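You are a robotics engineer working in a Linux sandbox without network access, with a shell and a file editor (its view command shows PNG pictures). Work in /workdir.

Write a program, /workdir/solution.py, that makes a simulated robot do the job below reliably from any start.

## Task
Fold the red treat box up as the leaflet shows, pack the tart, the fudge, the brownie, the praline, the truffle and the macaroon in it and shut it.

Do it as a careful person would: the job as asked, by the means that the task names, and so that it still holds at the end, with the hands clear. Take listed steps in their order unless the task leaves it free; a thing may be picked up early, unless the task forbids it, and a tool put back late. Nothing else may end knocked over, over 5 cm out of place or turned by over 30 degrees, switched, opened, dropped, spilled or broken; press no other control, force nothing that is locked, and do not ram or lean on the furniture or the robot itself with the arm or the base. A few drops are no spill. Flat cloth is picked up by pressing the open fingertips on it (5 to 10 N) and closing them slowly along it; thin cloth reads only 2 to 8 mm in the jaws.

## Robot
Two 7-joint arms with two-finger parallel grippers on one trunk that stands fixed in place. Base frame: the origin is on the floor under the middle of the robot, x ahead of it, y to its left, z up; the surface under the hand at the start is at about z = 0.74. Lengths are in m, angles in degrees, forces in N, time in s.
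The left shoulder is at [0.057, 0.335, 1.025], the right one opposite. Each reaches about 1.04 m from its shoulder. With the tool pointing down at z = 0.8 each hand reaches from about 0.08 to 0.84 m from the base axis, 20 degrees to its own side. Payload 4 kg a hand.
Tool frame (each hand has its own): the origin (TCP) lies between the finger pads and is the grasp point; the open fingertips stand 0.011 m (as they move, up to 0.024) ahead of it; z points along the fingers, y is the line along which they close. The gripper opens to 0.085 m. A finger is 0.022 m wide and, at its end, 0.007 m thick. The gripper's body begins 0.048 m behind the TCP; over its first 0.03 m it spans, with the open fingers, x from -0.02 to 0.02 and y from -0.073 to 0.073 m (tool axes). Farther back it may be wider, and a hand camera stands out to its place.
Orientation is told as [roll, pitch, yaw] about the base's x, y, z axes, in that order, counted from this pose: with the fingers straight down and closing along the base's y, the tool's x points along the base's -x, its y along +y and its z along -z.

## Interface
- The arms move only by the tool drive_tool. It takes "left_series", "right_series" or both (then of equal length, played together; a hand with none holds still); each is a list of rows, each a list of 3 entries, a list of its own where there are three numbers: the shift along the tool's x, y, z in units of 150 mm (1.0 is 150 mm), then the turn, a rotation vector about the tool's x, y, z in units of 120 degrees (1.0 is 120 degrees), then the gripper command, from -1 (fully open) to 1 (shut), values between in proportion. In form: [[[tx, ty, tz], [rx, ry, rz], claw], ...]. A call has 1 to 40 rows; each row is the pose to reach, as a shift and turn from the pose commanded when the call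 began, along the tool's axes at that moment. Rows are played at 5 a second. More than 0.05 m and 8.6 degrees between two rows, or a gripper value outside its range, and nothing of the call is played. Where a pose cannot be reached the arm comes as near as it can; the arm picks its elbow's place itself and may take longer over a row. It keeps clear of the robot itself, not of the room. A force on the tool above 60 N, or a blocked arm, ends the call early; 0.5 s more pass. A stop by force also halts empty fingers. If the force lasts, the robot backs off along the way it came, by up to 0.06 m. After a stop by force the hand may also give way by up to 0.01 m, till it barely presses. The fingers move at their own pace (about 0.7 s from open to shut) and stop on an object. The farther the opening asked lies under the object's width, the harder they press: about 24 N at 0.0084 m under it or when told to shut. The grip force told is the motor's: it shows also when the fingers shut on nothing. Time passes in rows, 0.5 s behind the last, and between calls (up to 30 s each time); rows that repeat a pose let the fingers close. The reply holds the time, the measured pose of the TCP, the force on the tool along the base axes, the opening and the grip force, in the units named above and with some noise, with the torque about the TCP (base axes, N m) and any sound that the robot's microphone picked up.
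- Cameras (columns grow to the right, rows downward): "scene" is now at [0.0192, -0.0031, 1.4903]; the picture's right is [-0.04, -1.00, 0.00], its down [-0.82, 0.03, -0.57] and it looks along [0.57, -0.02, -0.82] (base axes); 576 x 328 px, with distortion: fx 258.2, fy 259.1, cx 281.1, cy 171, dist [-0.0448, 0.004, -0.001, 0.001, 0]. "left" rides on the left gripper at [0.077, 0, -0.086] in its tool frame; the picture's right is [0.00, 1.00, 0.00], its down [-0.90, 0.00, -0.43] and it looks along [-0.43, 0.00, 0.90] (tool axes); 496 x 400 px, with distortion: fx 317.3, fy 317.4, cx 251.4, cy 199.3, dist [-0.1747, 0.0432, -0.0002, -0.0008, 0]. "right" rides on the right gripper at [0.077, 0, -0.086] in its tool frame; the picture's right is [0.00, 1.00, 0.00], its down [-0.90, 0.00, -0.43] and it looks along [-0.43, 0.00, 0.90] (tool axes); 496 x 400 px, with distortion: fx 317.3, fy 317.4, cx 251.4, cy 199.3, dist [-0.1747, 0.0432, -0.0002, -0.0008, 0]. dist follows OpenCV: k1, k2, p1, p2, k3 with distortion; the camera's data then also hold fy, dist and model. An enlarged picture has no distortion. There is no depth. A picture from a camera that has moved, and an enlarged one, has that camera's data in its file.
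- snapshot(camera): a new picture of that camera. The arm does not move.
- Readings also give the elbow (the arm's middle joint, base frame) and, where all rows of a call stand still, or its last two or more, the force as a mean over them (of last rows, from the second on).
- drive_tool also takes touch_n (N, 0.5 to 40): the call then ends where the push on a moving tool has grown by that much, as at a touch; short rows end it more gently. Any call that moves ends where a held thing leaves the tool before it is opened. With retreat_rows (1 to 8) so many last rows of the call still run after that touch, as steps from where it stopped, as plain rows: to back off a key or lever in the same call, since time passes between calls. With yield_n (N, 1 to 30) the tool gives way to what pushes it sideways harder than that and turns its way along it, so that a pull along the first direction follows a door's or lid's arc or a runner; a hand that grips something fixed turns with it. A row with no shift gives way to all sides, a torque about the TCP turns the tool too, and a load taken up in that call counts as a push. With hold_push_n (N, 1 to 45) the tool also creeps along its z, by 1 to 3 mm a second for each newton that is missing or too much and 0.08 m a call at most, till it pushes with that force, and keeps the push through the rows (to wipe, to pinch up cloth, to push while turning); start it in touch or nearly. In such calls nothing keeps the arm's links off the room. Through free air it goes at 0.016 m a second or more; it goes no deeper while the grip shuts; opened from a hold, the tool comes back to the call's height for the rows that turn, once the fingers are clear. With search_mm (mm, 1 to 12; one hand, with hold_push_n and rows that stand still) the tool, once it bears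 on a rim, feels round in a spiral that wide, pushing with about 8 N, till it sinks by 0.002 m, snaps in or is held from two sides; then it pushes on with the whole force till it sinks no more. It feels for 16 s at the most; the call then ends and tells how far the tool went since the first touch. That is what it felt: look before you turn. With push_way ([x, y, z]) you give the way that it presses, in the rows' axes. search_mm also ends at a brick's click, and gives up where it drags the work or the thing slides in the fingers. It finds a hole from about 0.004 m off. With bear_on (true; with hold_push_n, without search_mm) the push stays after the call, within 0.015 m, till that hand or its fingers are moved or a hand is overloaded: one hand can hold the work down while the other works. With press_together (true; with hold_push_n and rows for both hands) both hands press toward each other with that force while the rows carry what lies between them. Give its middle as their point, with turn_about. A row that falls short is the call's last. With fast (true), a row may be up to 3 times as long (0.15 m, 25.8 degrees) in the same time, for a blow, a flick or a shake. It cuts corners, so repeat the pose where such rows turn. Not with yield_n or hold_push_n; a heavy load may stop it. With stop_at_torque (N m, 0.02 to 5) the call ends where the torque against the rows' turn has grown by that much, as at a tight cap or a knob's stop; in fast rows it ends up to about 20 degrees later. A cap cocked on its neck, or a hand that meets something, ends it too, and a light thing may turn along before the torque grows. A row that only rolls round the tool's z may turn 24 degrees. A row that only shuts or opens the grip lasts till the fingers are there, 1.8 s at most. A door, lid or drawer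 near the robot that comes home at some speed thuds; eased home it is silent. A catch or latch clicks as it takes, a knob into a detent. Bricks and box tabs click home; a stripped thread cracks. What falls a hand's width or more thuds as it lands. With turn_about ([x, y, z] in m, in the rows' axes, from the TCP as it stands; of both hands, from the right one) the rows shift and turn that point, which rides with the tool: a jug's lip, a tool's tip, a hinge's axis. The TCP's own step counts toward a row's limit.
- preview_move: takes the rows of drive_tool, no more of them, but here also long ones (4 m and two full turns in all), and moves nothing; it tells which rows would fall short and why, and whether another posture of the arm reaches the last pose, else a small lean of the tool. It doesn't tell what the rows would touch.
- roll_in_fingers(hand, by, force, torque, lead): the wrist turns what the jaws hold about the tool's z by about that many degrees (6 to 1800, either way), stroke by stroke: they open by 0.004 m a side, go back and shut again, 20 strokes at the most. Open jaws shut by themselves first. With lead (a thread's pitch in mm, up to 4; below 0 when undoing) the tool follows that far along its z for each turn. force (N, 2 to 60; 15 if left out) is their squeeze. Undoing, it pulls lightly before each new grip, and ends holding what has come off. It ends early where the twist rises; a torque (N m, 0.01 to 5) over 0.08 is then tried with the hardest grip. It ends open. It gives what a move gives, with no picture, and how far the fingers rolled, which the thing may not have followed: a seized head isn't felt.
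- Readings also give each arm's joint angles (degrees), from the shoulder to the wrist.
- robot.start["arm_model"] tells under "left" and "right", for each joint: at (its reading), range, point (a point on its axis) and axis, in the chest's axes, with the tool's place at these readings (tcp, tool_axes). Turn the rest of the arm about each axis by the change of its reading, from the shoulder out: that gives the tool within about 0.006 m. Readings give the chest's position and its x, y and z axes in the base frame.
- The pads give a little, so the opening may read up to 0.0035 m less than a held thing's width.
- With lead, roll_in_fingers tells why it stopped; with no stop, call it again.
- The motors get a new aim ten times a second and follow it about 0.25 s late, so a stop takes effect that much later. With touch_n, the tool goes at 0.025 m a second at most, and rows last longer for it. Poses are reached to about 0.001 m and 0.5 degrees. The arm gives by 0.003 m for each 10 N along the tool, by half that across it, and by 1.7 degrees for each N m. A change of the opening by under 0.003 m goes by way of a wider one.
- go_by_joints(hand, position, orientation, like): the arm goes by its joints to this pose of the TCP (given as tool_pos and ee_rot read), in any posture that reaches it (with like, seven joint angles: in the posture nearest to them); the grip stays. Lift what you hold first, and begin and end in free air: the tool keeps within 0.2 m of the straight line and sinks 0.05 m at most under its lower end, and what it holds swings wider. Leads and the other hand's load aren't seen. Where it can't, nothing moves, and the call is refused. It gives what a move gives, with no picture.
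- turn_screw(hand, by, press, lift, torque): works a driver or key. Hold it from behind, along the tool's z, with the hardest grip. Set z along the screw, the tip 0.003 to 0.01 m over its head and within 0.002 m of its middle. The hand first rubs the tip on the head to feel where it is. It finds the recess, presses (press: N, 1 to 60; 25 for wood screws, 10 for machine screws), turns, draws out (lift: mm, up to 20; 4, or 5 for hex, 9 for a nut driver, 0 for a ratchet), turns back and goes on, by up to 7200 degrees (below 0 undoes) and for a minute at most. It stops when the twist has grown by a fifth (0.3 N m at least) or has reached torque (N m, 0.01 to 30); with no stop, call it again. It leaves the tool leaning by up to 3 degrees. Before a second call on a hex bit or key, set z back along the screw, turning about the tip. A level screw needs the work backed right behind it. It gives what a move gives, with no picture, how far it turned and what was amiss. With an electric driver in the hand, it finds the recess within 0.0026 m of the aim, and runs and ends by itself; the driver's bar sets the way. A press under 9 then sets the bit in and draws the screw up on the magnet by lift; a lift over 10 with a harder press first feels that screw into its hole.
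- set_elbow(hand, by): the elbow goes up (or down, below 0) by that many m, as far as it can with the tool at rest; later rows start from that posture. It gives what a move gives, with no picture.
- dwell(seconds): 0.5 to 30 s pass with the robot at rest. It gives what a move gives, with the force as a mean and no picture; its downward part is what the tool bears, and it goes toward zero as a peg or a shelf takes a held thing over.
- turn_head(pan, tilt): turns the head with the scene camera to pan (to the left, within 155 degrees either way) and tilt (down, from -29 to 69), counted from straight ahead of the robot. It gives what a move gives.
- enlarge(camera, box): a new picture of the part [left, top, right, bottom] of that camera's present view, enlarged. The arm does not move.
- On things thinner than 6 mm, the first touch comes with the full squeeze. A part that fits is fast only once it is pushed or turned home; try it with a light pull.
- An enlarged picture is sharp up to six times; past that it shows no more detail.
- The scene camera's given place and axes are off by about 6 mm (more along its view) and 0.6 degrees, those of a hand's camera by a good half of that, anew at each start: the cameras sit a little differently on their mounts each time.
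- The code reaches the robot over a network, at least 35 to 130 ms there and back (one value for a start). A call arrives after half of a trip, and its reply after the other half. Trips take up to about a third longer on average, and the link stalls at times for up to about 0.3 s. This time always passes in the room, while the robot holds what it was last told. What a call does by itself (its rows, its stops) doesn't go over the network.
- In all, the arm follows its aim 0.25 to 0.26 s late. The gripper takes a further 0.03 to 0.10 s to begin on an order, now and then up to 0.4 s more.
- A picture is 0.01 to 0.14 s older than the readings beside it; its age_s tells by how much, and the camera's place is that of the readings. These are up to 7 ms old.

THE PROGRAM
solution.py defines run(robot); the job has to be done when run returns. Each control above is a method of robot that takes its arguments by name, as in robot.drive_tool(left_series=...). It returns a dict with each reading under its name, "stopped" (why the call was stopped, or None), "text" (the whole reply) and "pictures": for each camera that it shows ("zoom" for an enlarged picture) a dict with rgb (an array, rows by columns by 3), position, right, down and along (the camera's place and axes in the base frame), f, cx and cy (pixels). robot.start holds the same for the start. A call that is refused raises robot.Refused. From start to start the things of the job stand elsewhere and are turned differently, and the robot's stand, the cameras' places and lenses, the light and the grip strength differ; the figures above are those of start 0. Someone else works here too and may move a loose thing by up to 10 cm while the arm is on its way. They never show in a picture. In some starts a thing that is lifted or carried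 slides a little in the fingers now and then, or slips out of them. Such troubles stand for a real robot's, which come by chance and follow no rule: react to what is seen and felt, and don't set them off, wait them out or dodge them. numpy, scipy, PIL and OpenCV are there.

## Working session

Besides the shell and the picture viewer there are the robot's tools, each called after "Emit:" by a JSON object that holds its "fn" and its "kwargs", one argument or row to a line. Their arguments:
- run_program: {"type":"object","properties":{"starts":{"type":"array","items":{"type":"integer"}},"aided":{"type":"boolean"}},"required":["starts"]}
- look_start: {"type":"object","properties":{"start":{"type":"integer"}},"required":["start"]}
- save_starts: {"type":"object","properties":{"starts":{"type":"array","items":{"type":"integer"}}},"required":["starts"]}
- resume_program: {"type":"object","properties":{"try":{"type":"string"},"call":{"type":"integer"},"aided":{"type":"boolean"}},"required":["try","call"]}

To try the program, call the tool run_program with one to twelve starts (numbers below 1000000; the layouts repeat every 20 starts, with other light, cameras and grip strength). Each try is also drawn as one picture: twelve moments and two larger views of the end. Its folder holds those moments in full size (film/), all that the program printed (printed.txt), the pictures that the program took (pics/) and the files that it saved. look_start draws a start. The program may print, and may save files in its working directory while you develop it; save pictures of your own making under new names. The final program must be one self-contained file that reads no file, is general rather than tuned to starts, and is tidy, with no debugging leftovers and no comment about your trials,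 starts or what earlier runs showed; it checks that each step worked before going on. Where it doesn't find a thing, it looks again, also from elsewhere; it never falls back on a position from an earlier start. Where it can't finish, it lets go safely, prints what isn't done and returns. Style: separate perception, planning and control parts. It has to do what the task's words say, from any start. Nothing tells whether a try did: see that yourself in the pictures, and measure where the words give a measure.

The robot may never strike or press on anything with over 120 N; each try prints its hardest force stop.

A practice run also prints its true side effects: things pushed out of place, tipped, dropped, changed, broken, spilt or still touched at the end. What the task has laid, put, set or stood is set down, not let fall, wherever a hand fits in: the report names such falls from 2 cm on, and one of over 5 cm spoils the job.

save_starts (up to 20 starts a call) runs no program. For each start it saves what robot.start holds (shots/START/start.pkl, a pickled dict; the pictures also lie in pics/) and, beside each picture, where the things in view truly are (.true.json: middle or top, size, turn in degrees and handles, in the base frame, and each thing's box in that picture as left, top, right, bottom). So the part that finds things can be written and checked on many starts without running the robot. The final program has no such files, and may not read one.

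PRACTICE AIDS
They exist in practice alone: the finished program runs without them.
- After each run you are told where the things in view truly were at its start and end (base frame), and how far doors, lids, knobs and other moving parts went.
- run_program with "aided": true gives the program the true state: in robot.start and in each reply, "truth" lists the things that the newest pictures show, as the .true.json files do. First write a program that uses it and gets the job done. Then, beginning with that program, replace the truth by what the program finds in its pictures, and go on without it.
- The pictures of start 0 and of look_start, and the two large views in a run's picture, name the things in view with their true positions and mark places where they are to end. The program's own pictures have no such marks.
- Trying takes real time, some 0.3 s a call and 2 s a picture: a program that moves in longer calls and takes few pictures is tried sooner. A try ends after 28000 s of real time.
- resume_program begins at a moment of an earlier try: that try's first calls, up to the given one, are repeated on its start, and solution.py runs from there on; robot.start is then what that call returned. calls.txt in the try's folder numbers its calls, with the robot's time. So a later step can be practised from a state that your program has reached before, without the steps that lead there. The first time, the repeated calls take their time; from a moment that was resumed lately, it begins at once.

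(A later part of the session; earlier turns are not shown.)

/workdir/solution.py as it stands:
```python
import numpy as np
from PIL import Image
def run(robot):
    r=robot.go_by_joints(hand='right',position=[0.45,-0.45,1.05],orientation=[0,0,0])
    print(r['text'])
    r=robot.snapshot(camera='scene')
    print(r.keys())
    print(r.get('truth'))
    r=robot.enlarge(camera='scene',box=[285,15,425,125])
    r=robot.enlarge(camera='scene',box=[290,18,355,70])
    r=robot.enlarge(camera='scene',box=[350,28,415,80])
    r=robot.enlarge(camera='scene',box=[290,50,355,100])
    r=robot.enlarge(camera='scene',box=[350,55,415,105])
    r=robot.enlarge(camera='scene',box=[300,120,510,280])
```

View /workdir/my/m1.png

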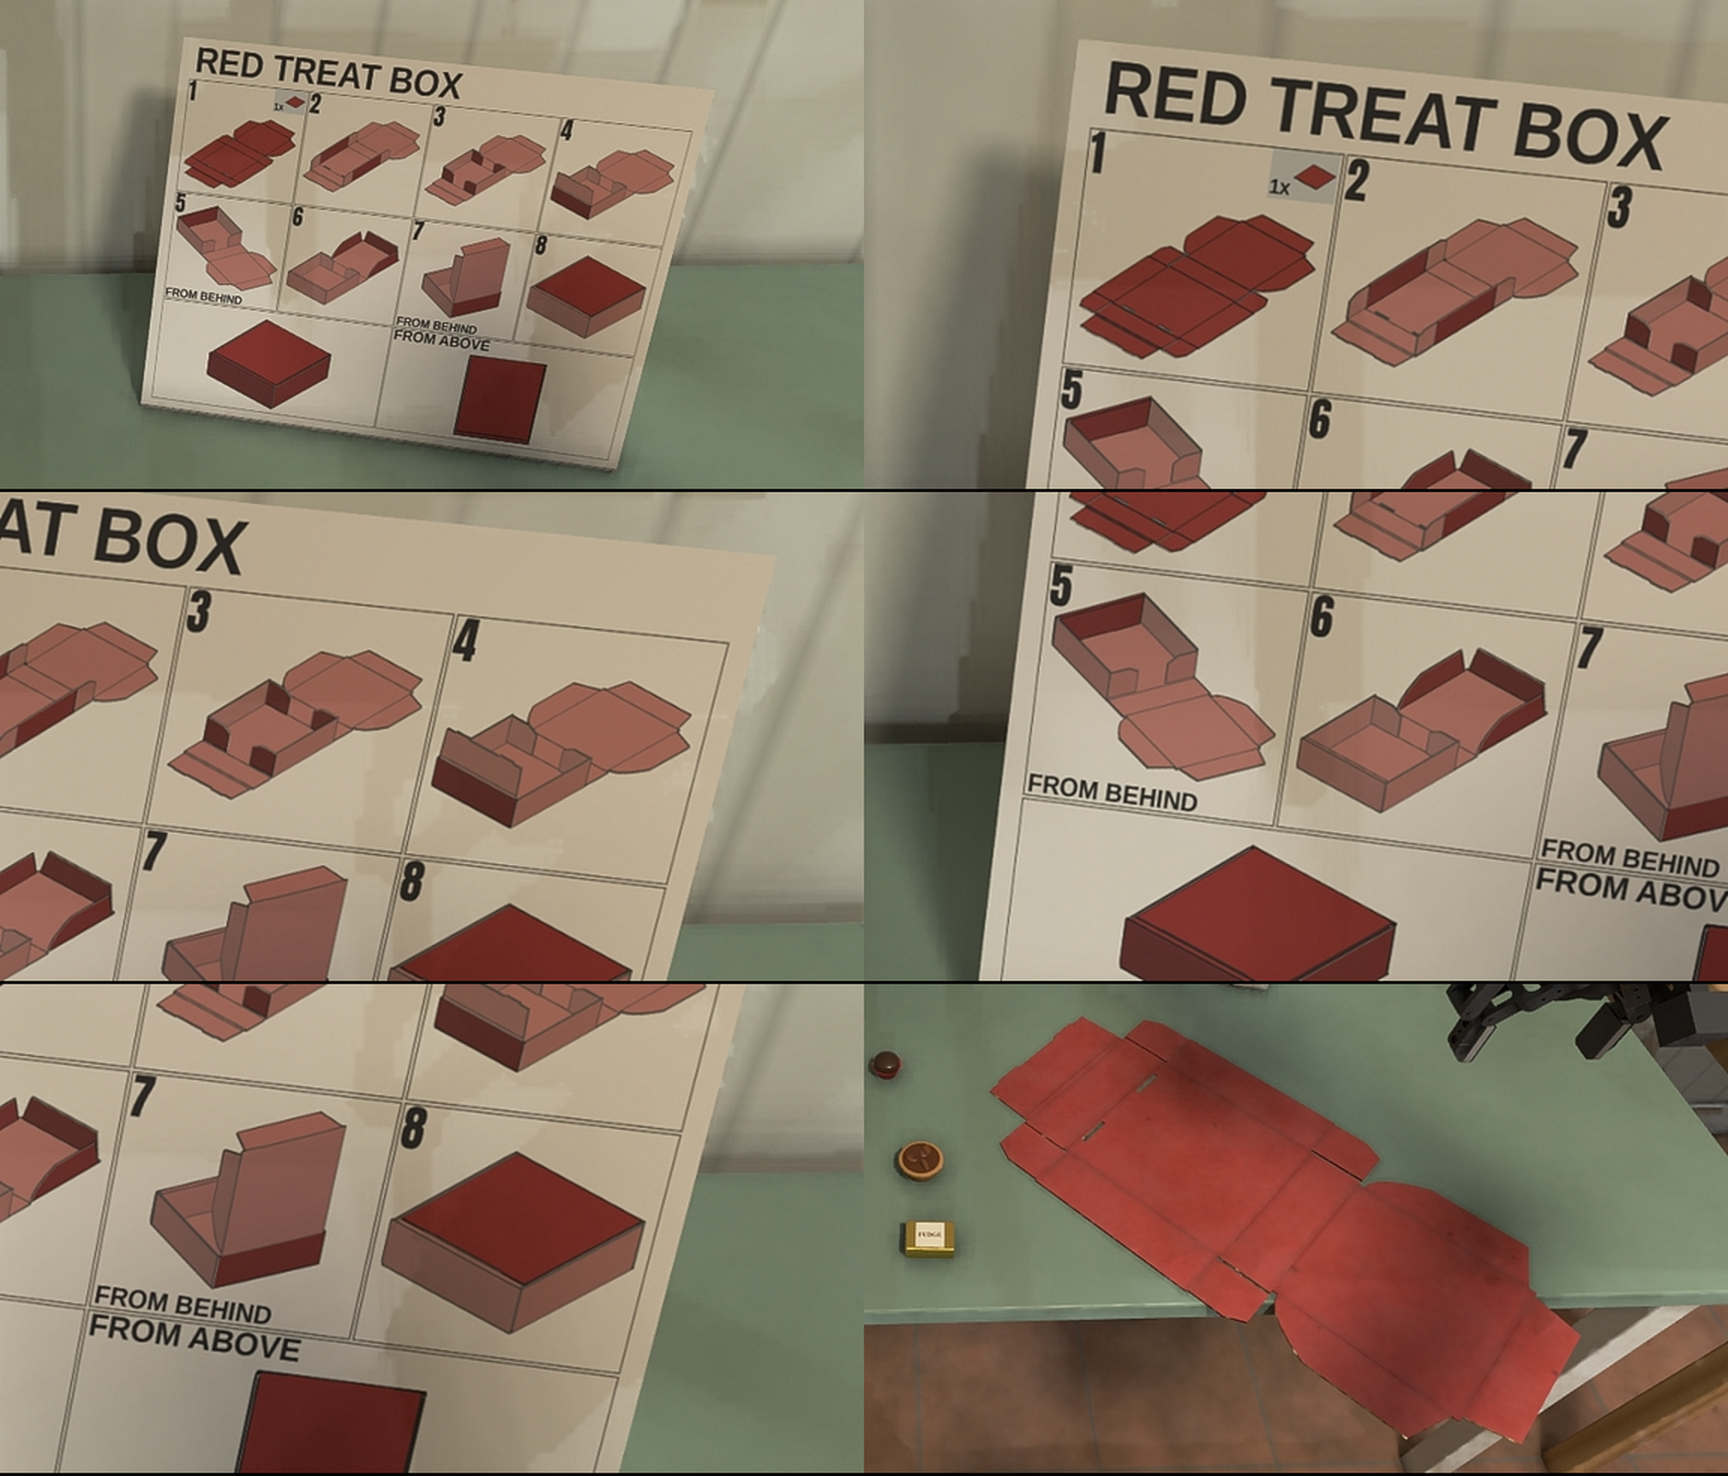

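View /workdir/runs/002_start1/film.png

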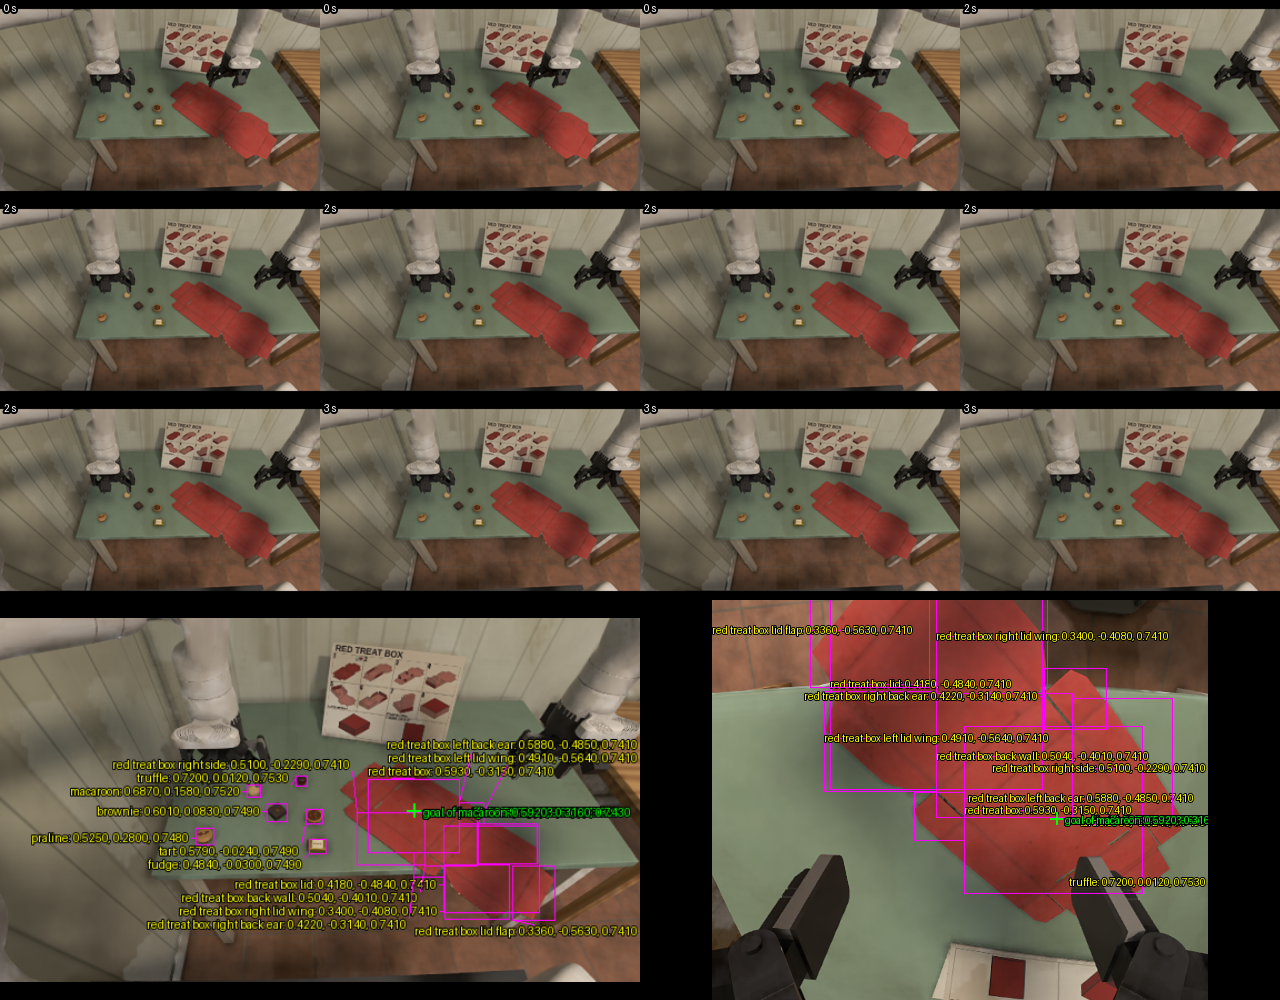

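```bash
cd /workdir && python3 -c "import mujoco; print(mujoco.__version__)"; cat > my/lib.py <<'E'
import numpy as np, json, time, pickle
from scipy.spatial.transform import Rotation as Rot, Slerp
R0=np.diag([-1.,1.,-1.])
def rpy2R(r): return Rot.from_euler('xyz',r,degrees=True).as_matrix()@R0
def R2rpy(R): return Rot.from_matrix(R@R0).as_euler('xyz',degrees=True)
def rot(axis,deg): 
    a=np.array(axis,float); return Rot.from_rotvec(a/np.linalg.norm(a)*np.radians(deg)).as_matrix()
def claw(w): return float(np.clip(1-2*w/0.085,-1,1))
class Bot:
    def __init__(s,robot):
        s.r=robot; s.last=robot.start; s.cmd={}; s.g={}
        for h in ('left','right'):
            s.sync(h); s.g[h]=claw(s.last[h+'_gripper_width']) if s.last[h+'_gripper_width']>0.004 else 1.0
    def meas(s,h): return np.array(s.last[h+'_tool_pos']),rpy2R(s.last[h+'_ee_rot'])
    def sync(s,h): s.cmd[h]=s.meas(h)
    def F(s,h): return np.array(s.last[h+'_force'])
    def joints(s,h,p,R,like=None):
        kw={} if like is None else dict(like=like)
        s.last=s.r.go_by_joints(hand=h,position=[float(v) for v in p],orientation=[float(v) for v in R2rpy(R)],**kw); s.sync(h); return s.last
    def dense(s,h,way,step=0.03,ang=8.0):
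        p,R=s.cmd[h]; g=s.g[h]; out=[]
        for w in way:
            q=p if w[0] is None else np.array(w[0],float); Q=R if w[1] is None else w[1]; gg=g if len(w)<3 or w[2] is None else w[2]
            rv=Rot.from_matrix(R.T@Q).as_rotvec()
            n=max(1,int(np.ceil(max(np.linalg.norm(q-p)/step,np.degrees(np.linalg.norm(rv))/ang)-1e-9)))
            for i in range(1,n+1):
                t=i/n; out.append((p+(q-p)*t,R@Rot.from_rotvec(rv*t).as_matrix(),g+(gg-g)*t))
            p,R,g=q,Q,gg
        return out
    def rows(s,h,poses):
        p,R=s.cmd[h]
        return [[[float(v) for v in R.T@(q-p)/0.15],[float(v) for v in np.degrees(Rot.from_matrix(R.T@Q).as_rotvec())/120],float(g)] for q,Q,g in poses]
    def go(s,left=None,right=None,step=0.03,ang=8.0,**kw):
        P={h:s.dense(h,w,step,ang) for h,w in (('left',left),('right',right)) if w}
        n=max(len(v) for v in P.values())
        for h in P: P[h]+= [P[h][-1]]*(n-len(P[h]))
        for i in range(0,n,40):
            a={h+'_series':s.rows(h,P[h][i:i+40]) for h in P}
            s.last=s.r.drive_tool(**a,**kw)
            for h in P:
                q,Q,g=P[h][i:i+40][-1]; s.cmd[h]=(q,Q); s.g[h]=g
            if s.last['stopped']:
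                print('STOPPED',s.last['stopped'])
                for h in P: s.sync(h)
                break
        return s.last
    def show(s,tag=''):
        L=s.last
        print(tag,'t',L['time'],' | '.join(f"{h[0]} p{L[h+'_tool_pos']} r{L[h+'_ee_rot']} F{L[h+'_force']} w{L[h+'_gripper_width']}" for h in ('left','right')))
    def angles(s,tag='',cam='scene'):
        r=s.r.snapshot(camera=cam)
        T={t['name']:t for t in r['truth']}
        print(tag,'ANG',{k[14:]:t['now'] for k,t in T.items() if 'now' in t}, T.get('red treat box',{}).get('centre'),T.get('red treat box',{}).get('yaw'))
        return T
E
cat > my/mk.sh <<'E'
#!/bin/bash
cat /workdir/my/lib.py "$@" > /workdir/solution.py
E
chmod +x my/mk.sh
cat > my/e1.py <<'E'
def run(robot):
    b=Bot(robot)
    t0=time.time()
    # right camera straight down over the blank
    Rd=rpy2R([0,25.5,0])
    b.joints('left',[0.45,0.35,1.05],R0)
    for y in (-0.06,-0.21,-0.36,-0.48):
        cam=np.array([0.527,y,1.06]); p=cam-Rd@np.array([0.077,0,-0.086])
        r=b.go(right=[(p,Rd,-1)]); b.show()
        print(r.keys(),time.time()-t0)
        r=robot.snapshot(camera='right'); print(r['pictures']['right']['along'])
        print(json.dumps([t for t in r['truth']]))
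        r=robot.enlarge(camera='right',box=[0,0,300,240])
        r=robot.enlarge(camera='right',box=[196,0,496,240])
        r=robot.enlarge(camera='right',box=[0,130,300,370])
        r=robot.enlarge(camera='right',box=[196,130,496,370])
    print(b.last['text'])
E
my/mk.sh my/e1.py
```

```text
3.10.0
```

Emit:
{"fn": "run_program", "kwargs": {
  "starts": [17],
  "aided": true
}}

```text
start 17: the program ran to its end; ended at 11 s after 25 calls; force stops 0; side effects: none; picture: runs/003_start17/film.png
truly, at the start (base frame, m): red treat box middle [0.527, -0.206, 0.741], turned -180.0 degrees; tart middle [0.404, 0.087, 0.749], turned 153.0 degrees; red treat box inside top [0.527, -0.208, 0.743], turned -180.0 degrees; fudge middle [0.56, 0.177, 0.749], turned -145.0 degrees; brownie middle [0.401, 0.225, 0.749], turned -163.0 degrees; praline middle [0.539, 0.277, 0.748], turned 130.0 degrees; truffle middle [0.619, 0.058, 0.753], turned -115.0 degrees; macaroon middle [0.625, 0.31, 0.752], turned 7.0 degrees; red treat box front wall middle [0.527, -0.082, 0.741], turned to -0.0 degrees (shut 90.0, open 0.0); red treat box wall top middle [0.527, -0.051, 0.741], turned to -0.0 degrees (shut 90.0, open 0.0); red treat box right side middle [0.408, -0.207, 0.741], turned to 0.0 degrees (shut 90.0, open 0.0); red treat box right front ear middle [0.408, -0.084, 0.741], turned to -0.0 degrees (shut 90.0, open 0.0); red treat box left side middle [0.647, -0.206, 0.741], turned to 0.0 degrees (shut 90.0, open 0.0); red treat box inner wall middle [0.526, -0.021, 0.741], turned to -0.0 degrees (shut 90.0, open 0.0); red treat box left front ear middle [0.646, -0.083, 0.741], turned to -0.0 degrees (shut 90.0, open 0.0); red treat box back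 wall middle [0.528, -0.331, 0.741], turned to -0.0 degrees (shut 90.0, open 0.0)
truly, at the end (base frame, m): red treat box middle [0.527, -0.206, 0.741], turned -180.0 degrees; tart middle [0.404, 0.087, 0.749], turned 153.0 degrees; red treat box inside top [0.527, -0.208, 0.743], turned -180.0 degrees; fudge middle [0.56, 0.177, 0.749], turned -145.0 degrees; brownie middle [0.401, 0.225, 0.749], turned -163.0 degrees; praline middle [0.539, 0.277, 0.748], turned 130.0 degrees; truffle middle [0.619, 0.058, 0.753], turned -115.0 degrees; macaroon middle [0.625, 0.31, 0.752], turned 7.0 degrees; red treat box lid middle [0.529, -0.45, 0.741], turned to 0.0 degrees (shut 90.0, open 0.0); red treat box left lid wing middle [0.638, -0.453, 0.741], turned to 0.0 degrees (shut 90.0, open 0.0); red treat box lid flap middle [0.529, -0.564, 0.741], turned to 0.0 degrees (shut 90.0, open 0.0); red treat box right lid wing middle [0.42, -0.454, 0.741], turned to 0.0 degrees (shut 90.0, open 0.0); red treat box back wall middle [0.528, -0.331, 0.741], turned to -0.0 degrees (shut 90.0, open 0.0); red treat box left back ear middle [0.647, -0.328, 0.741], turned to 0.0 degrees (shut 90.0, open 0.0); red treat box right back ear middle [0.409, -0.33, 0.741], turned to 0.0 degrees (shut 90.0, open 0.0); red treat box left side middle [0.647, -0.206, 0.741], turned to 0.0 degrees (shut 90.0, open 0.0)
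truly, parts that move: red treat box front wall turns from 90 (shut) to 0 (open) degrees: -0 at the start, -0 to -0 on the way, -0 at the end; red treat box wall top turns from 90 (shut) to 0 (open) degrees: -0 at the start, -0 to -0 on the way, -0 at the end; red treat box right side turns from 90 (shut) to 0 (open) degrees: 0 at the start, 0 to 0 on the way, 0 at the end; red treat box right front ear turns from 90 (shut) to 0 (open) degrees: -0 at the start, -0 to -0 on the way, -0 at the end; red treat box left side turns from 90 (shut) to 0 (open) degrees: 0 at the start, 0 to 0 on the way, 0 at the end; red treat box inner wall turns from 90 (shut) to 0 (open) degrees: -0 at the start, -0 to -0 on the way, -0 at the end; red treat box left front ear turns from 90 (shut) to 0 (open) degrees: -0 at the start, -0 to -0 on the way, -0 at the end; red treat box back wall turns from 90 (shut) to 0 (open) degrees: -0 at the start, -0 to -0 on the way, -0 at the end
 0.765]}, {"name": "red treat box lid", "centre": [0.529, -0.45, 0.741], "moves": "turns", "axis": [-1.0, -0.01, 0.0], "pivot": [0.528, -0.358, 0.741], "now": 0.0, "shut_open": [90.0, 0.0]}, {"name": "red treat box left lid wing", "centre": [0.638, -0.453, 0.741], "handles": [[0.655, -0.465, 0.741]], "moves": "turns", "axis": [0.01, -1.0, 0.0], "pivot": [0.616, -0.449, 0.741], "now": 0.0, "shut_open": [90.0, 0.0]}, {"name": "red treat box lid flap", "centre": [0.529, -0.564, 0.741], "handles": [[0.53, -0.58, 0.741]], "moves": "turns", "axis": [-1.0, -0.01, 0.0], "pivot": [0.529, -0.541, 0.741], "now": 0.0, "shut_open": [90.0, 0.0]}, {"name": "red treat box right lid wing", "centre": [0.42, -0.454, 0.741], "handles": [[0.403, -0.467, 0.741]], "moves": "turns", "axis": [-0.01, 1.0, 0.0], "pivot": [0.442, -0.45,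 0.741], "now": 0.0, "shut_open": [90.0, 0.0]}, {"name": "red treat box back wall", "centre": [0.528, -0.331, 0.741], "moves": "turns", "axis": [-1.0, -0.01, 0.0], "pivot": [0.528, -0.303, 0.741], "now": -0.0, "shut_open": [90.0, 0.0]}, {"name": "red treat box left back ear", "centre": [0.647, -0.328, 0.741], "handles": [[0.636, -0.351, 0.741]], "moves": "turns", "axis": [-1.0, -0.01, 0.0], "pivot": [0.648, -0.299, 0.741], "now": 0.0, "shut_open": [90.0, 0.0]}, {"name": "red treat box right back ear", "centre": [0.409, -0.33, 0.741], "handles": [[0.413, -0.352, 0.741]], "moves": "turns", "axis": [-1.0, -0.01, 0.0], "pivot": [0.408, -0.3, 0.741], "now": 0.0, "shut_open": [90.0, 0.0]}, {"name": "red treat box left side", "centre": [0.647, -0.206, 0.741], "moves": "turns", "axis": [0.01, -1.0, 0.0], "pivot": [0.619, -0.206, 0.741], "now": 0.0, "shut_open": [90.0, 0.0]}]
time: 10.2
left_tool_pos: [0.4502, 0.3499, 1.0505]
left_ee_rot: [0.1, -0.1, -0.2]
left_force: [0.8, 0.6, -0.8]
left_wrist_torque: [-0.03, 0.01, 0.04]
left_gripper_width: 0.0852
left_grip_force: 0.0
left_joint angles: [-51.6, 27.2, -73.7, 90.9, 26.4, 81.8, 156.0]
left_elbow: [0.1697, 0.4818, 1.4043]
right_tool_pos: [0.5593, -0.4796, 0.9483]
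right_ee_rot: [0.3, 25.4, 0.2]
right_force: [0.9, 0.8, -0.1]
right_wrist_torque: [-0.02, -0.04, -0.02]
right_gripper_width: 0.0853
right_grip_force: 0.0
right_joint angles: [-28.1, 61.0, -50.8, 43.6, 40.5, 113.6, 175.5]
right_elbow: [0.3782, -0.5072, 1.2373]
right joints allow a turn about the tool's z of: [360.0, 0.0]
chest position: [0.0, 0.0001, 1.0247]
chest axes: [[1.0, -0.0001, 0.0], [0.0001, 1.0, 0.0], [0.0, 0.0, 1.0]]
head pan, tilt: [4.9, 55.5]
```

```bash
cd /workdir; cut -c1-400 runs/003_start17/printed.txt | grep -v '^\[' | head -14; ls runs/003_start17/pics | grep png | tr '\n' ' '; cat runs/003_start17/pics/004_zoom.json; cat > my/geo.py <<'E'
import numpy as np, json, cv2
from PIL import Image
def load(path):
    c=json.load(open(path+'.json')); c['rgb']=np.array(Image.open(path+'.png').convert('RGB'))
    return c
def project(c,P):
    P=np.asarray(P,float)-np.array(c['position'])
    x=P@np.array(c['right']); y=P@np.array(c['down']); z=P@np.array(c['along'])
    z=np.where(z<1e-3,np.nan,z)
    x=x/z;y=y/z
    if c.get('dist') is not None:
        k1,k2,p1,p2,k3=c['dist']; r2=x*x+y*y; f=1+k1*r2+k2*r2*r2+k3*r2**3
        x,y=x*f+2*p1*x*y+p2*(r2+2*x*x),y*f+p1*(r2+2*y*y)+2*p2*x*y
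    return np.stack([c['f']*x+c['cx'],c.get('fy',c['f'])*y+c['cy']],-1)
def ortho(c,o,ex,ey,xr,yr,res):
    xs=np.arange(xr[0],xr[1],res); ys=np.arange(yr[0],yr[1],res)
    P=np.array(o)+xs[None,:,None]*np.array(ex)+ys[:,None,None]*np.array(ey)
    uv=np.nan_to_num(project(c,P),nan=-10).astype(np.float32)
    im=cv2.remap(c['rgb'],uv[...,0],uv[...,1],cv2.INTER_CUBIC)
    H,W=c['rgb'].shape[:2]
    ok=(uv[...,0]>1)&(uv[...,0]<W-2)&(uv[...,1]>1)&(uv[...,1]<H-2)
    return im,ok
E
```

```text
 t 4.1 l p[0.4501, 0.3499, 1.0506] r[0.2, -0.1, -0.2] F[-0.9, 0.4, 0.4] w0.0852 | r p[0.5603, -0.0589, 0.9496] r[-0.1, 25.4, 0.1] F[0.7, -0.2, -0.1] w0.0853
dict_keys(['stopped', 'text', 'time', 'left_tool_pos', 'left_ee_rot', 'left_force', 'left_wrist_torque', 'left_gripper_width', 'left_grip_force', 'left_joint angles', 'left_elbow', 'right_tool_pos', 'right_ee_rot', 'right_force', 'right_wrist_torque', 'right_gripper_width', 'right_grip_force', 'right_joint angles', 'right_elbow', "right joints allow a turn about the tool's z of", 'chest position',
 t 6.4 l p[0.4502, 0.3498, 1.0505] r[0.1, 0.0, -0.2] F[0.0, -0.1, 0.7] w0.0852 | r p[0.5599, -0.2097, 0.9499] r[0.1, 25.4, 0.2] F[0.2, -0.1, 1.4] w0.0853
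dict_keys(['stopped', 'text', 'time', 'left_tool_pos', 'left_ee_rot', 'left_force', 'left_wrist_torque', 'left_gripper_width', 'left_grip_force', 'left_joint angles', 'left_elbow', 'right_tool_pos', 'right_ee_rot', 'right_force', 'right_wrist_torque', 'right_gripper_width', 'right_grip_force', 'right_joint angles', 'right_elbow', "right joints allow a turn about the tool's z of", 'chest position',
 t 8.4 l p[0.4502, 0.3499, 1.0505] r[0.1, 0.0, -0.2] F[0.0, 0.2, -0.1] w0.0852 | r p[0.5587, -0.3604, 0.9497] r[0.3, 25.4, 0.2] F[-1.5, 0.3, -0.7] w0.0853
dict_keys(['stopped', 'text', 'time', 'left_tool_pos', 'left_ee_rot', 'left_force', 'left_wrist_torque', 'left_gripper_width', 'left_grip_force', 'left_joint angles', 'left_elbow', 'right_tool_pos', 'right_ee_rot', 'right_force', 'right_wrist_torque', 'right_gripper_width', 'right_grip_force', 'right_joint angles', 'right_elbow', "right joints allow a turn about the tool's z of", 'chest position',
 t 10.2 l p[0.4502, 0.3499, 1.0505] r[0.1, -0.1, -0.2] F[0.8, 0.6, -0.8] w0.0852 | r p[0.5593, -0.4796, 0.9483] r[0.3, 25.4, 0.2] F[0.9, 0.8, -0.1] w0.0853
dict_keys(['stopped', 'text', 'time', 'left_tool_pos', 'left_ee_rot', 'left_force', 'left_wrist_torque', 'left_gripper_width', 'left_grip_force', 'left_joint angles', 'left_elbow', 'right_tool_pos', 'right_ee_rot', 'right_force', 'right_wrist_torque', 'right_gripper_width', 'right_grip_force', 'right_joint angles', 'right_elbow', "right joints allow a turn about the tool's z of", 'chest position',
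time: 10.2
left_tool_pos: [0.4502, 0.3499, 1.0505]
left_ee_rot: [0.1, -0.1, -0.2]
left_force: [0.8, 0.6, -0.8]
left_wrist_torque: [-0.03, 0.01, 0.04]
left_gripper_width: 0.0852
000_left.png 000_right.png 000_scene.png 003_right.png 004_zoom.png 005_zoom.png 006_zoom.png 007_zoom.png 010_right.png 011_zoom.png 012_zoom.png 013_zoom.png 014_zoom.png 016_right.png 017_zoom.png 018_zoom.png 019_zoom.png 020_zoom.png 022_right.png 023_zoom.png 024_zoom.png 025_zoom.png 026_zoom.png {"position": [0.5281, -0.0585, 1.0607], "right": [-0.0029, 1.0, -0.0042], "down": [1.0, 0.0029, -0.0008], "along": [-0.0008, -0.0042, -1.0], "f": 441.9, "cx": 419.4, "cy": 330.3, "age_s": 0.043}
```

```bash
cd /workdir && cut -c1-1200 runs/003_start17/printed.txt | grep dict_keys | head -1 | cut -c 400-; cat runs/003_start17/calls.txt | head -12; cat > my/t1.py <<'E'
import sys; sys.path.insert(0,'my')
from geo import *
import glob
res=0.0004
yaw=np.radians(0.4)
ev=np.array([np.cos(yaw),np.sin(yaw),0]); eu=np.array([-np.sin(yaw),np.cos(yaw),0])
acc=0;W=0
best=None
for f in sorted(glob.glob('runs/003_start17/pics/*zoom.png')):
    c=load(f[:-4])
    im,ok=ortho(c,[0.5274,-0.2075,0.743],eu,ev,(-0.40,0.24),(-0.16,0.16),res)
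    xs=np.arange(-0.40,0.24,res)
    d=np.abs(xs-(c['position'][1]+0.2075))[None,:]+np.where(ok,0,9)
    if best is None: best=d; out=im.copy()
    else:
        m=d<best; out[m]=im[m]; best=np.minimum(best,d)
out=np.clip((out.astype(float)-20)*1.5,0,255).astype(np.uint8)
for x in np.arange(-0.40,0.24,0.02):
    px=int(round((x+0.40)/res)); cv2.line(out,(px,0),(px,12),(255,255,0),1); cv2.putText(out,str(int(round(x*1000))),(px-14,26),0,0.4,(255,255,0),1)
for y in np.arange(-0.16,0.16,0.02):
    py=int(round((y+0.16)/res)); cv2.line(out,(0,py),(12,py),(255,255,0),1); cv2.putText(out,str(int(round(y*1000))),(14,py+4),0,0.4,(255,255,0),1)
Image.fromarray(out).save('my/blank.png')
E
python3 my/t1.py
```

```text
, 'chest axes', 'head pan, tilt', 'truth', 'pictures']) 4.81160569190979
1 2.5 s go_by_joints
2 4.1 s drive_tool
3 4.2 s snapshot
4 4.5 s enlarge
5 4.5 s enlarge
6 4.6 s enlarge
7 4.7 s enlarge
8 6.4 s drive_tool
9 6.5 s snapshot
10 6.6 s enlarge
11 6.7 s enlarge
12 6.7 s enlarge
```

View /workdir/my/blank.png

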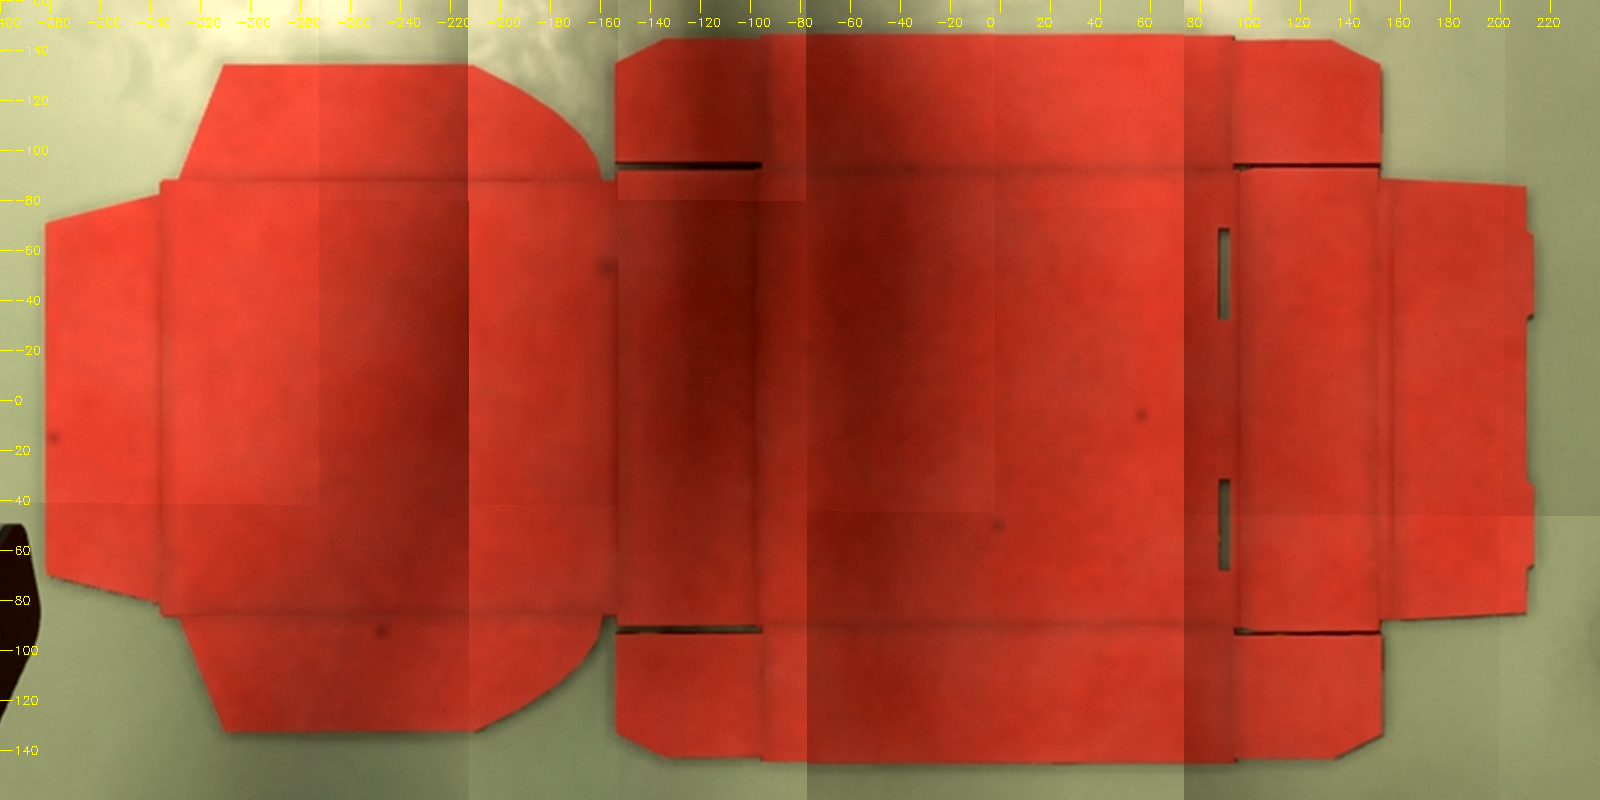

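```bash
cd /workdir && cat > my/e2.py <<'E'
def run(robot):
    b=Bot(robot)
    b.joints('left',[0.35,0.45,1.05],R0)
    c=robot.start['pictures']['scene']
    al=np.array(c['along']); rt=np.array(c['right']); dn=np.array(c['down'])
    p=np.array(c['position'])+al*0.62-rt*0.08
    z=-rt
    for name,x,g in (('a',al,-1),('b',al,1),('c',-dn,1)):
        R=np.stack([x,np.cross(z,x),z],1)
        try:
            if name=='a': b.joints('right',p,R)
            b.go(right=[(p,R,g),(p,R,g),(p,R,g),(p,R,g),(p,R,g)])
        except robot.Refused as e: print(e); continue
        b.show(name)
        r=robot.enlarge(camera='scene',box=[220,115,420,228])
        r=robot.enlarge(camera='scene',box=[225,140,330,200])
E
my/mk.sh my/e2.py
```

```text
(no output)
```

Emit:
{"fn": "run_program", "kwargs": {
  "starts": [17]
}}

```text
start 17: the program ran to its end; ended at 20 s after 11 calls; force stops 0; side effects: none; picture: runs/004_start17/film.png
truly, at the start (base frame, m): red treat box middle [0.527, -0.206, 0.741], turned -180.0 degrees; tart middle [0.404, 0.087, 0.749], turned 153.0 degrees; red treat box inside top [0.527, -0.208, 0.743], turned -180.0 degrees; fudge middle [0.56, 0.177, 0.749], turned -145.0 degrees; brownie middle [0.401, 0.225, 0.749], turned -163.0 degrees; praline middle [0.539, 0.277, 0.748], turned 130.0 degrees; truffle middle [0.619, 0.058, 0.753], turned -115.0 degrees; macaroon middle [0.625, 0.31, 0.752], turned 7.0 degrees; red treat box front wall middle [0.527, -0.082, 0.741], turned to -0.0 degrees (shut 90.0, open 0.0); red treat box wall top middle [0.527, -0.051, 0.741], turned to -0.0 degrees (shut 90.0, open 0.0); red treat box right side middle [0.408, -0.207, 0.741], turned to 0.0 degrees (shut 90.0, open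 0.0); red treat box right front ear middle [0.408, -0.084, 0.741], turned to -0.0 degrees (shut 90.0, open 0.0); red treat box left side middle [0.647, -0.206, 0.741], turned to 0.0 degrees (shut 90.0, open 0.0); red treat box inner wall middle [0.526, -0.021, 0.741], turned to -0.0 degrees (shut 90.0, open 0.0); red treat box left front ear middle [0.646, -0.083, 0.741], turned to -0.0 degrees (shut 90.0, open 0.0); red treat box back wall middle [0.528, -0.331, 0.741], turned to -0.0 degrees (shut 90.0, open 0.0)
truly, at the end (base frame, m): red treat box middle [0.527, -0.206, 0.741], turned -180.0 degrees; tart middle [0.404, 0.087, 0.749], turned 153.0 degrees; red treat box inside top [0.527, -0.208, 0.743], turned -180.0 degrees; fudge middle [0.56, 0.177, 0.749], turned -145.0 degrees; brownie middle [0.401, 0.225, 0.749], turned -163.0 degrees; praline middle [0.539, 0.277, 0.748], turned 130.0 degrees; truffle middle [0.619, 0.058, 0.753], turned -115.0 degrees; macaroon middle [0.625, 0.31, 0.752], turned 7.0 degrees; red treat box right front ear middle [0.408, -0.084, 0.741], turned to -0.0 degrees (shut 90.0, open 0.0); red treat box inner wall middle [0.526, -0.021, 0.741], turned to -0.0 degrees (shut 90.0, open 0.0); red treat box wall top middle [0.527, -0.051, 0.741], turned to -0.0 degrees (shut 90.0, open 0.0); red treat box front wall middle [0.527, -0.082, 0.741], turned to -0.0 degrees (shut 90.0, open 0.0); red treat box right side middle [0.408, -0.207, 0.741], turned to 0.0 degrees (shut 90.0, open 0.0); red treat box left front ear middle [0.646, -0.083, 0.741], turned to -0.0 degrees (shut 90.0, open 0.0)
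truly, parts that move: red treat box front wall turns from 90 (shut) to 0 (open) degrees: -0 at the start, -0 to -0 on the way, -0 at the end; red treat box wall top turns from 90 (shut) to 0 (open) degrees: -0 at the start, -0 to -0 on the way, -0 at the end; red treat box right side turns from 90 (shut) to 0 (open) degrees: 0 at the start, 0 to 0 on the way, 0 at the end; red treat box right front ear turns from 90 (shut) to 0 (open) degrees: -0 at the start, -0 to -0 on the way, -0 at the end; red treat box left side turns from 90 (shut) to 0 (open) degrees: 0 at the start, 0 to 0 on the way, 0 at the end; red treat box inner wall turns from 90 (shut) to 0 (open) degrees: -0 at the start, -0 to -0 on the way, -0 at the end; red treat box left front ear turns from 90 (shut) to 0 (open) degrees: -0 at the start, -0 to -0 on the way, -0 at the end; red treat box back wall turns from 90 (shut) to 0 (open) degrees: -0 at the start, -0 to -0 on the way, -0 at the end
a t 12.8 l p[0.3391, 0.4269, 1.1599] r[6.4, -15.4, 4.5] F[0.2, 0.5, -0.6] w0.0852 | r p[0.362, 0.1156, 0.9786] r[-89.8, -55.8, -175.5] F[-0.1, -0.1, 0.8] w0.0853
b t 15.4 l p[0.3391, 0.4269, 1.1599] r[6.4, -15.4, 4.5] F[0.7, 0.0, 0.3] w0.0852 | r p[0.362, 0.1156, 0.9783] r[-90.5, -55.8, -174.9] F[-1.4, -0.2, 0.3] w0.0
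c t 19.3 l p[0.3391, 0.427, 1.1599] r[6.4, -15.4, 4.5] F[-0.4, 0.4, -0.4] w0.0852 | r p[0.3618, 0.1161, 0.9784] r[-90.2, 34.4, -175.3] F[-0.4, -0.6, -0.2] w0.0
```

```bash
cd /workdir; cat > my/t2.py <<'E'
import sys; sys.path.insert(0,'my')
from geo import *
from lib import *
import glob
fs=sorted(glob.glob('runs/004_start17/pics/*zoom.png'))
poses=[([0.362, 0.1156, 0.9786],[-89.8, -55.8, -175.5],1),([0.362, 0.1156, 0.9783],[-90.5, -55.8, -174.9],1),([0.3618, 0.1161, 0.9784],[-90.2, 34.4, -175.3],0)]
outs=[]
res=0.0004
for i,(p,r,ax) in enumerate(poses):
    R=rpy2R(r); c=load(fs[2*i][:-4]); c2=load(fs[2*i+1][:-4])
    xr=(-0.32,0.04); yr=(-0.10,0.12)
    im,ok=ortho(c,p,R[:,2],R[:,ax],xr,yr,res); im2,ok2=ortho(c2,p,R[:,2],R[:,ax],xr,yr,res)
    im[ok2]=im2[ok2]
    out=(255*(im/255.)**0.6).astype(np.uint8)
    for x in np.arange(xr[0],xr[1],0.02):
        px=int(round((x-xr[0])/res)); cv2.line(out,(px,0),(px,12),(255,255,0),1); cv2.putText(out,str(int(round(x*1000))),(px-14,26),0,0.4,(255,255,0),1)
    for y in np.arange(yr[0],yr[1],0.02):
        py=int(round((y-yr[0])/res)); cv2.line(out,(0,py),(12,py),(255,255,0),1); cv2.putText(out,str(int(round(y*1000))),(14,py+4),0,0.4,(255,255,0),1)
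    cv2.drawMarker(out,(int(-xr[0]/res),int(-yr[0]/res)),(255,0,0),0,10)
    outs.append(out)
Image.fromarray(np.vstack(outs)).save('my/m1.png')
E
python3 my/t2.py
```

```text
(no output)
```

View /workdir/my/m1.png

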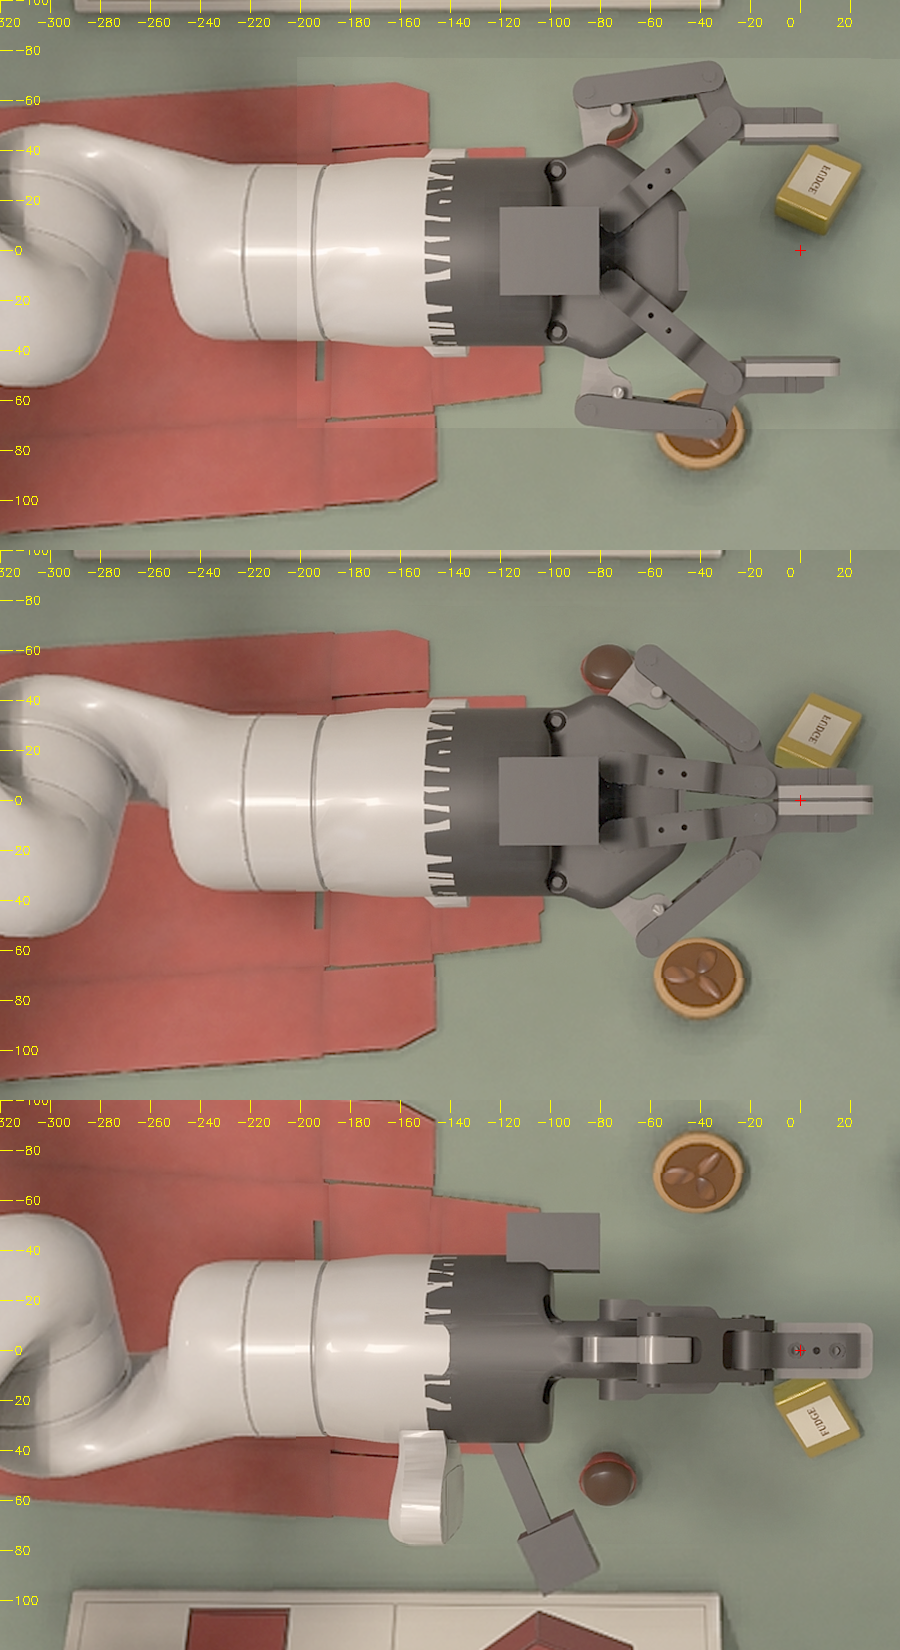

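```bash
cd /workdir && cat >> my/lib.py <<'E'
def T_of(r): return {t['name'].replace('red treat box ','').replace('red treat ',''):t for t in r['truth']}
def ang_of(r): return {k:t['now'] for k,t in T_of(r).items() if 'now' in t}
TIP=0.024
def tip2tcp(p,R): return np.array(p,float)-R[:,2]*TIP
E
cat > my/e3.py <<'E'
def run(robot):
    b=Bot(robot)
    O=np.array([0.5274,-0.2075,0.74]); B=rot([0,0,1],0.4)
    W=lambda x,y,z: O+B@np.array([x,y,z])
    RL=B@rot([1,0,0],-25)@rot([0,0,1],90)@R0     # leaning to +y, camera side toward -y?
    RL=B@rot([1,0,0],-25)@rot([0,0,1],-90)@R0
    RR=B@R0
    print(RL[:,0],RL[:,2])
    b.go(left=[(W(0.03,0.15,0.15),RL,1)],right=[(W(-0.17,-0.05,0.06),RR,1)]); b.show()
    b.go(left=[(tip2tcp(W(0.03,0.05,0.025),RL),RL,1)],right=[(W(-0.17,-0.05,0.04),RR,1)]); b.show()
    r=b.go(left=[(tip2tcp(W(0.03,0.05,-0.005),RL),RL,1)],touch_n=3); b.show('Ltouch'); print(r['text'])
    r=b.go(left=[(None,None,1)]*5,hold_push_n=15,bear_on=True,push_way=list(map(float,RL.T@np.array([0,0,-1.])))); b.show('hold'); print(r['text'])
    r=b.go(right=[(W(-0.17,-0.05,0.015),RR,1)],touch_n=2); b.show('Rtouch')
    z=b.meas('right')[0][2]
    p=W(-0.17,-0.05,0); p[2]=z+0.001
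    b.go(right=[(p,RR,1)]*3); b.show('up')
    q=p+np.array([0.025,0,0])
    b.go(right=[(q,RR,1)],touch_n=3); b.show('edge')
    p=b.meas('right')[0]
    b.go(right=[(p,RR,1)]*3); b.show('edge')
    L=0.055
    for th in (5,10,15,20,30,40):
        t=np.radians(th)
        r=b.go(right=[(p+np.array([L*(1-np.cos(t))+0.001,0,L*np.sin(t)]),RR,1)]*4); b.show(th); print(ang_of(r))
    b.angles()
    p1=b.cmd['right'][0]
    for dx in (0.02,0.04):
        r=b.go(right=[(p1+[dx,0,0],RR,1)]*5); b.show(dx); print(ang_of(r))
    r=b.go(right=[(p1+[-0.02,0,0],RR,1)]*5); b.show(); print(ang_of(r))
    b.angles()
    r=b.last=robot.dwell(seconds=10);print(ang_of(r))
    b.angles()
E
my/mk.sh my/e3.py
```

```text
(no output)
```

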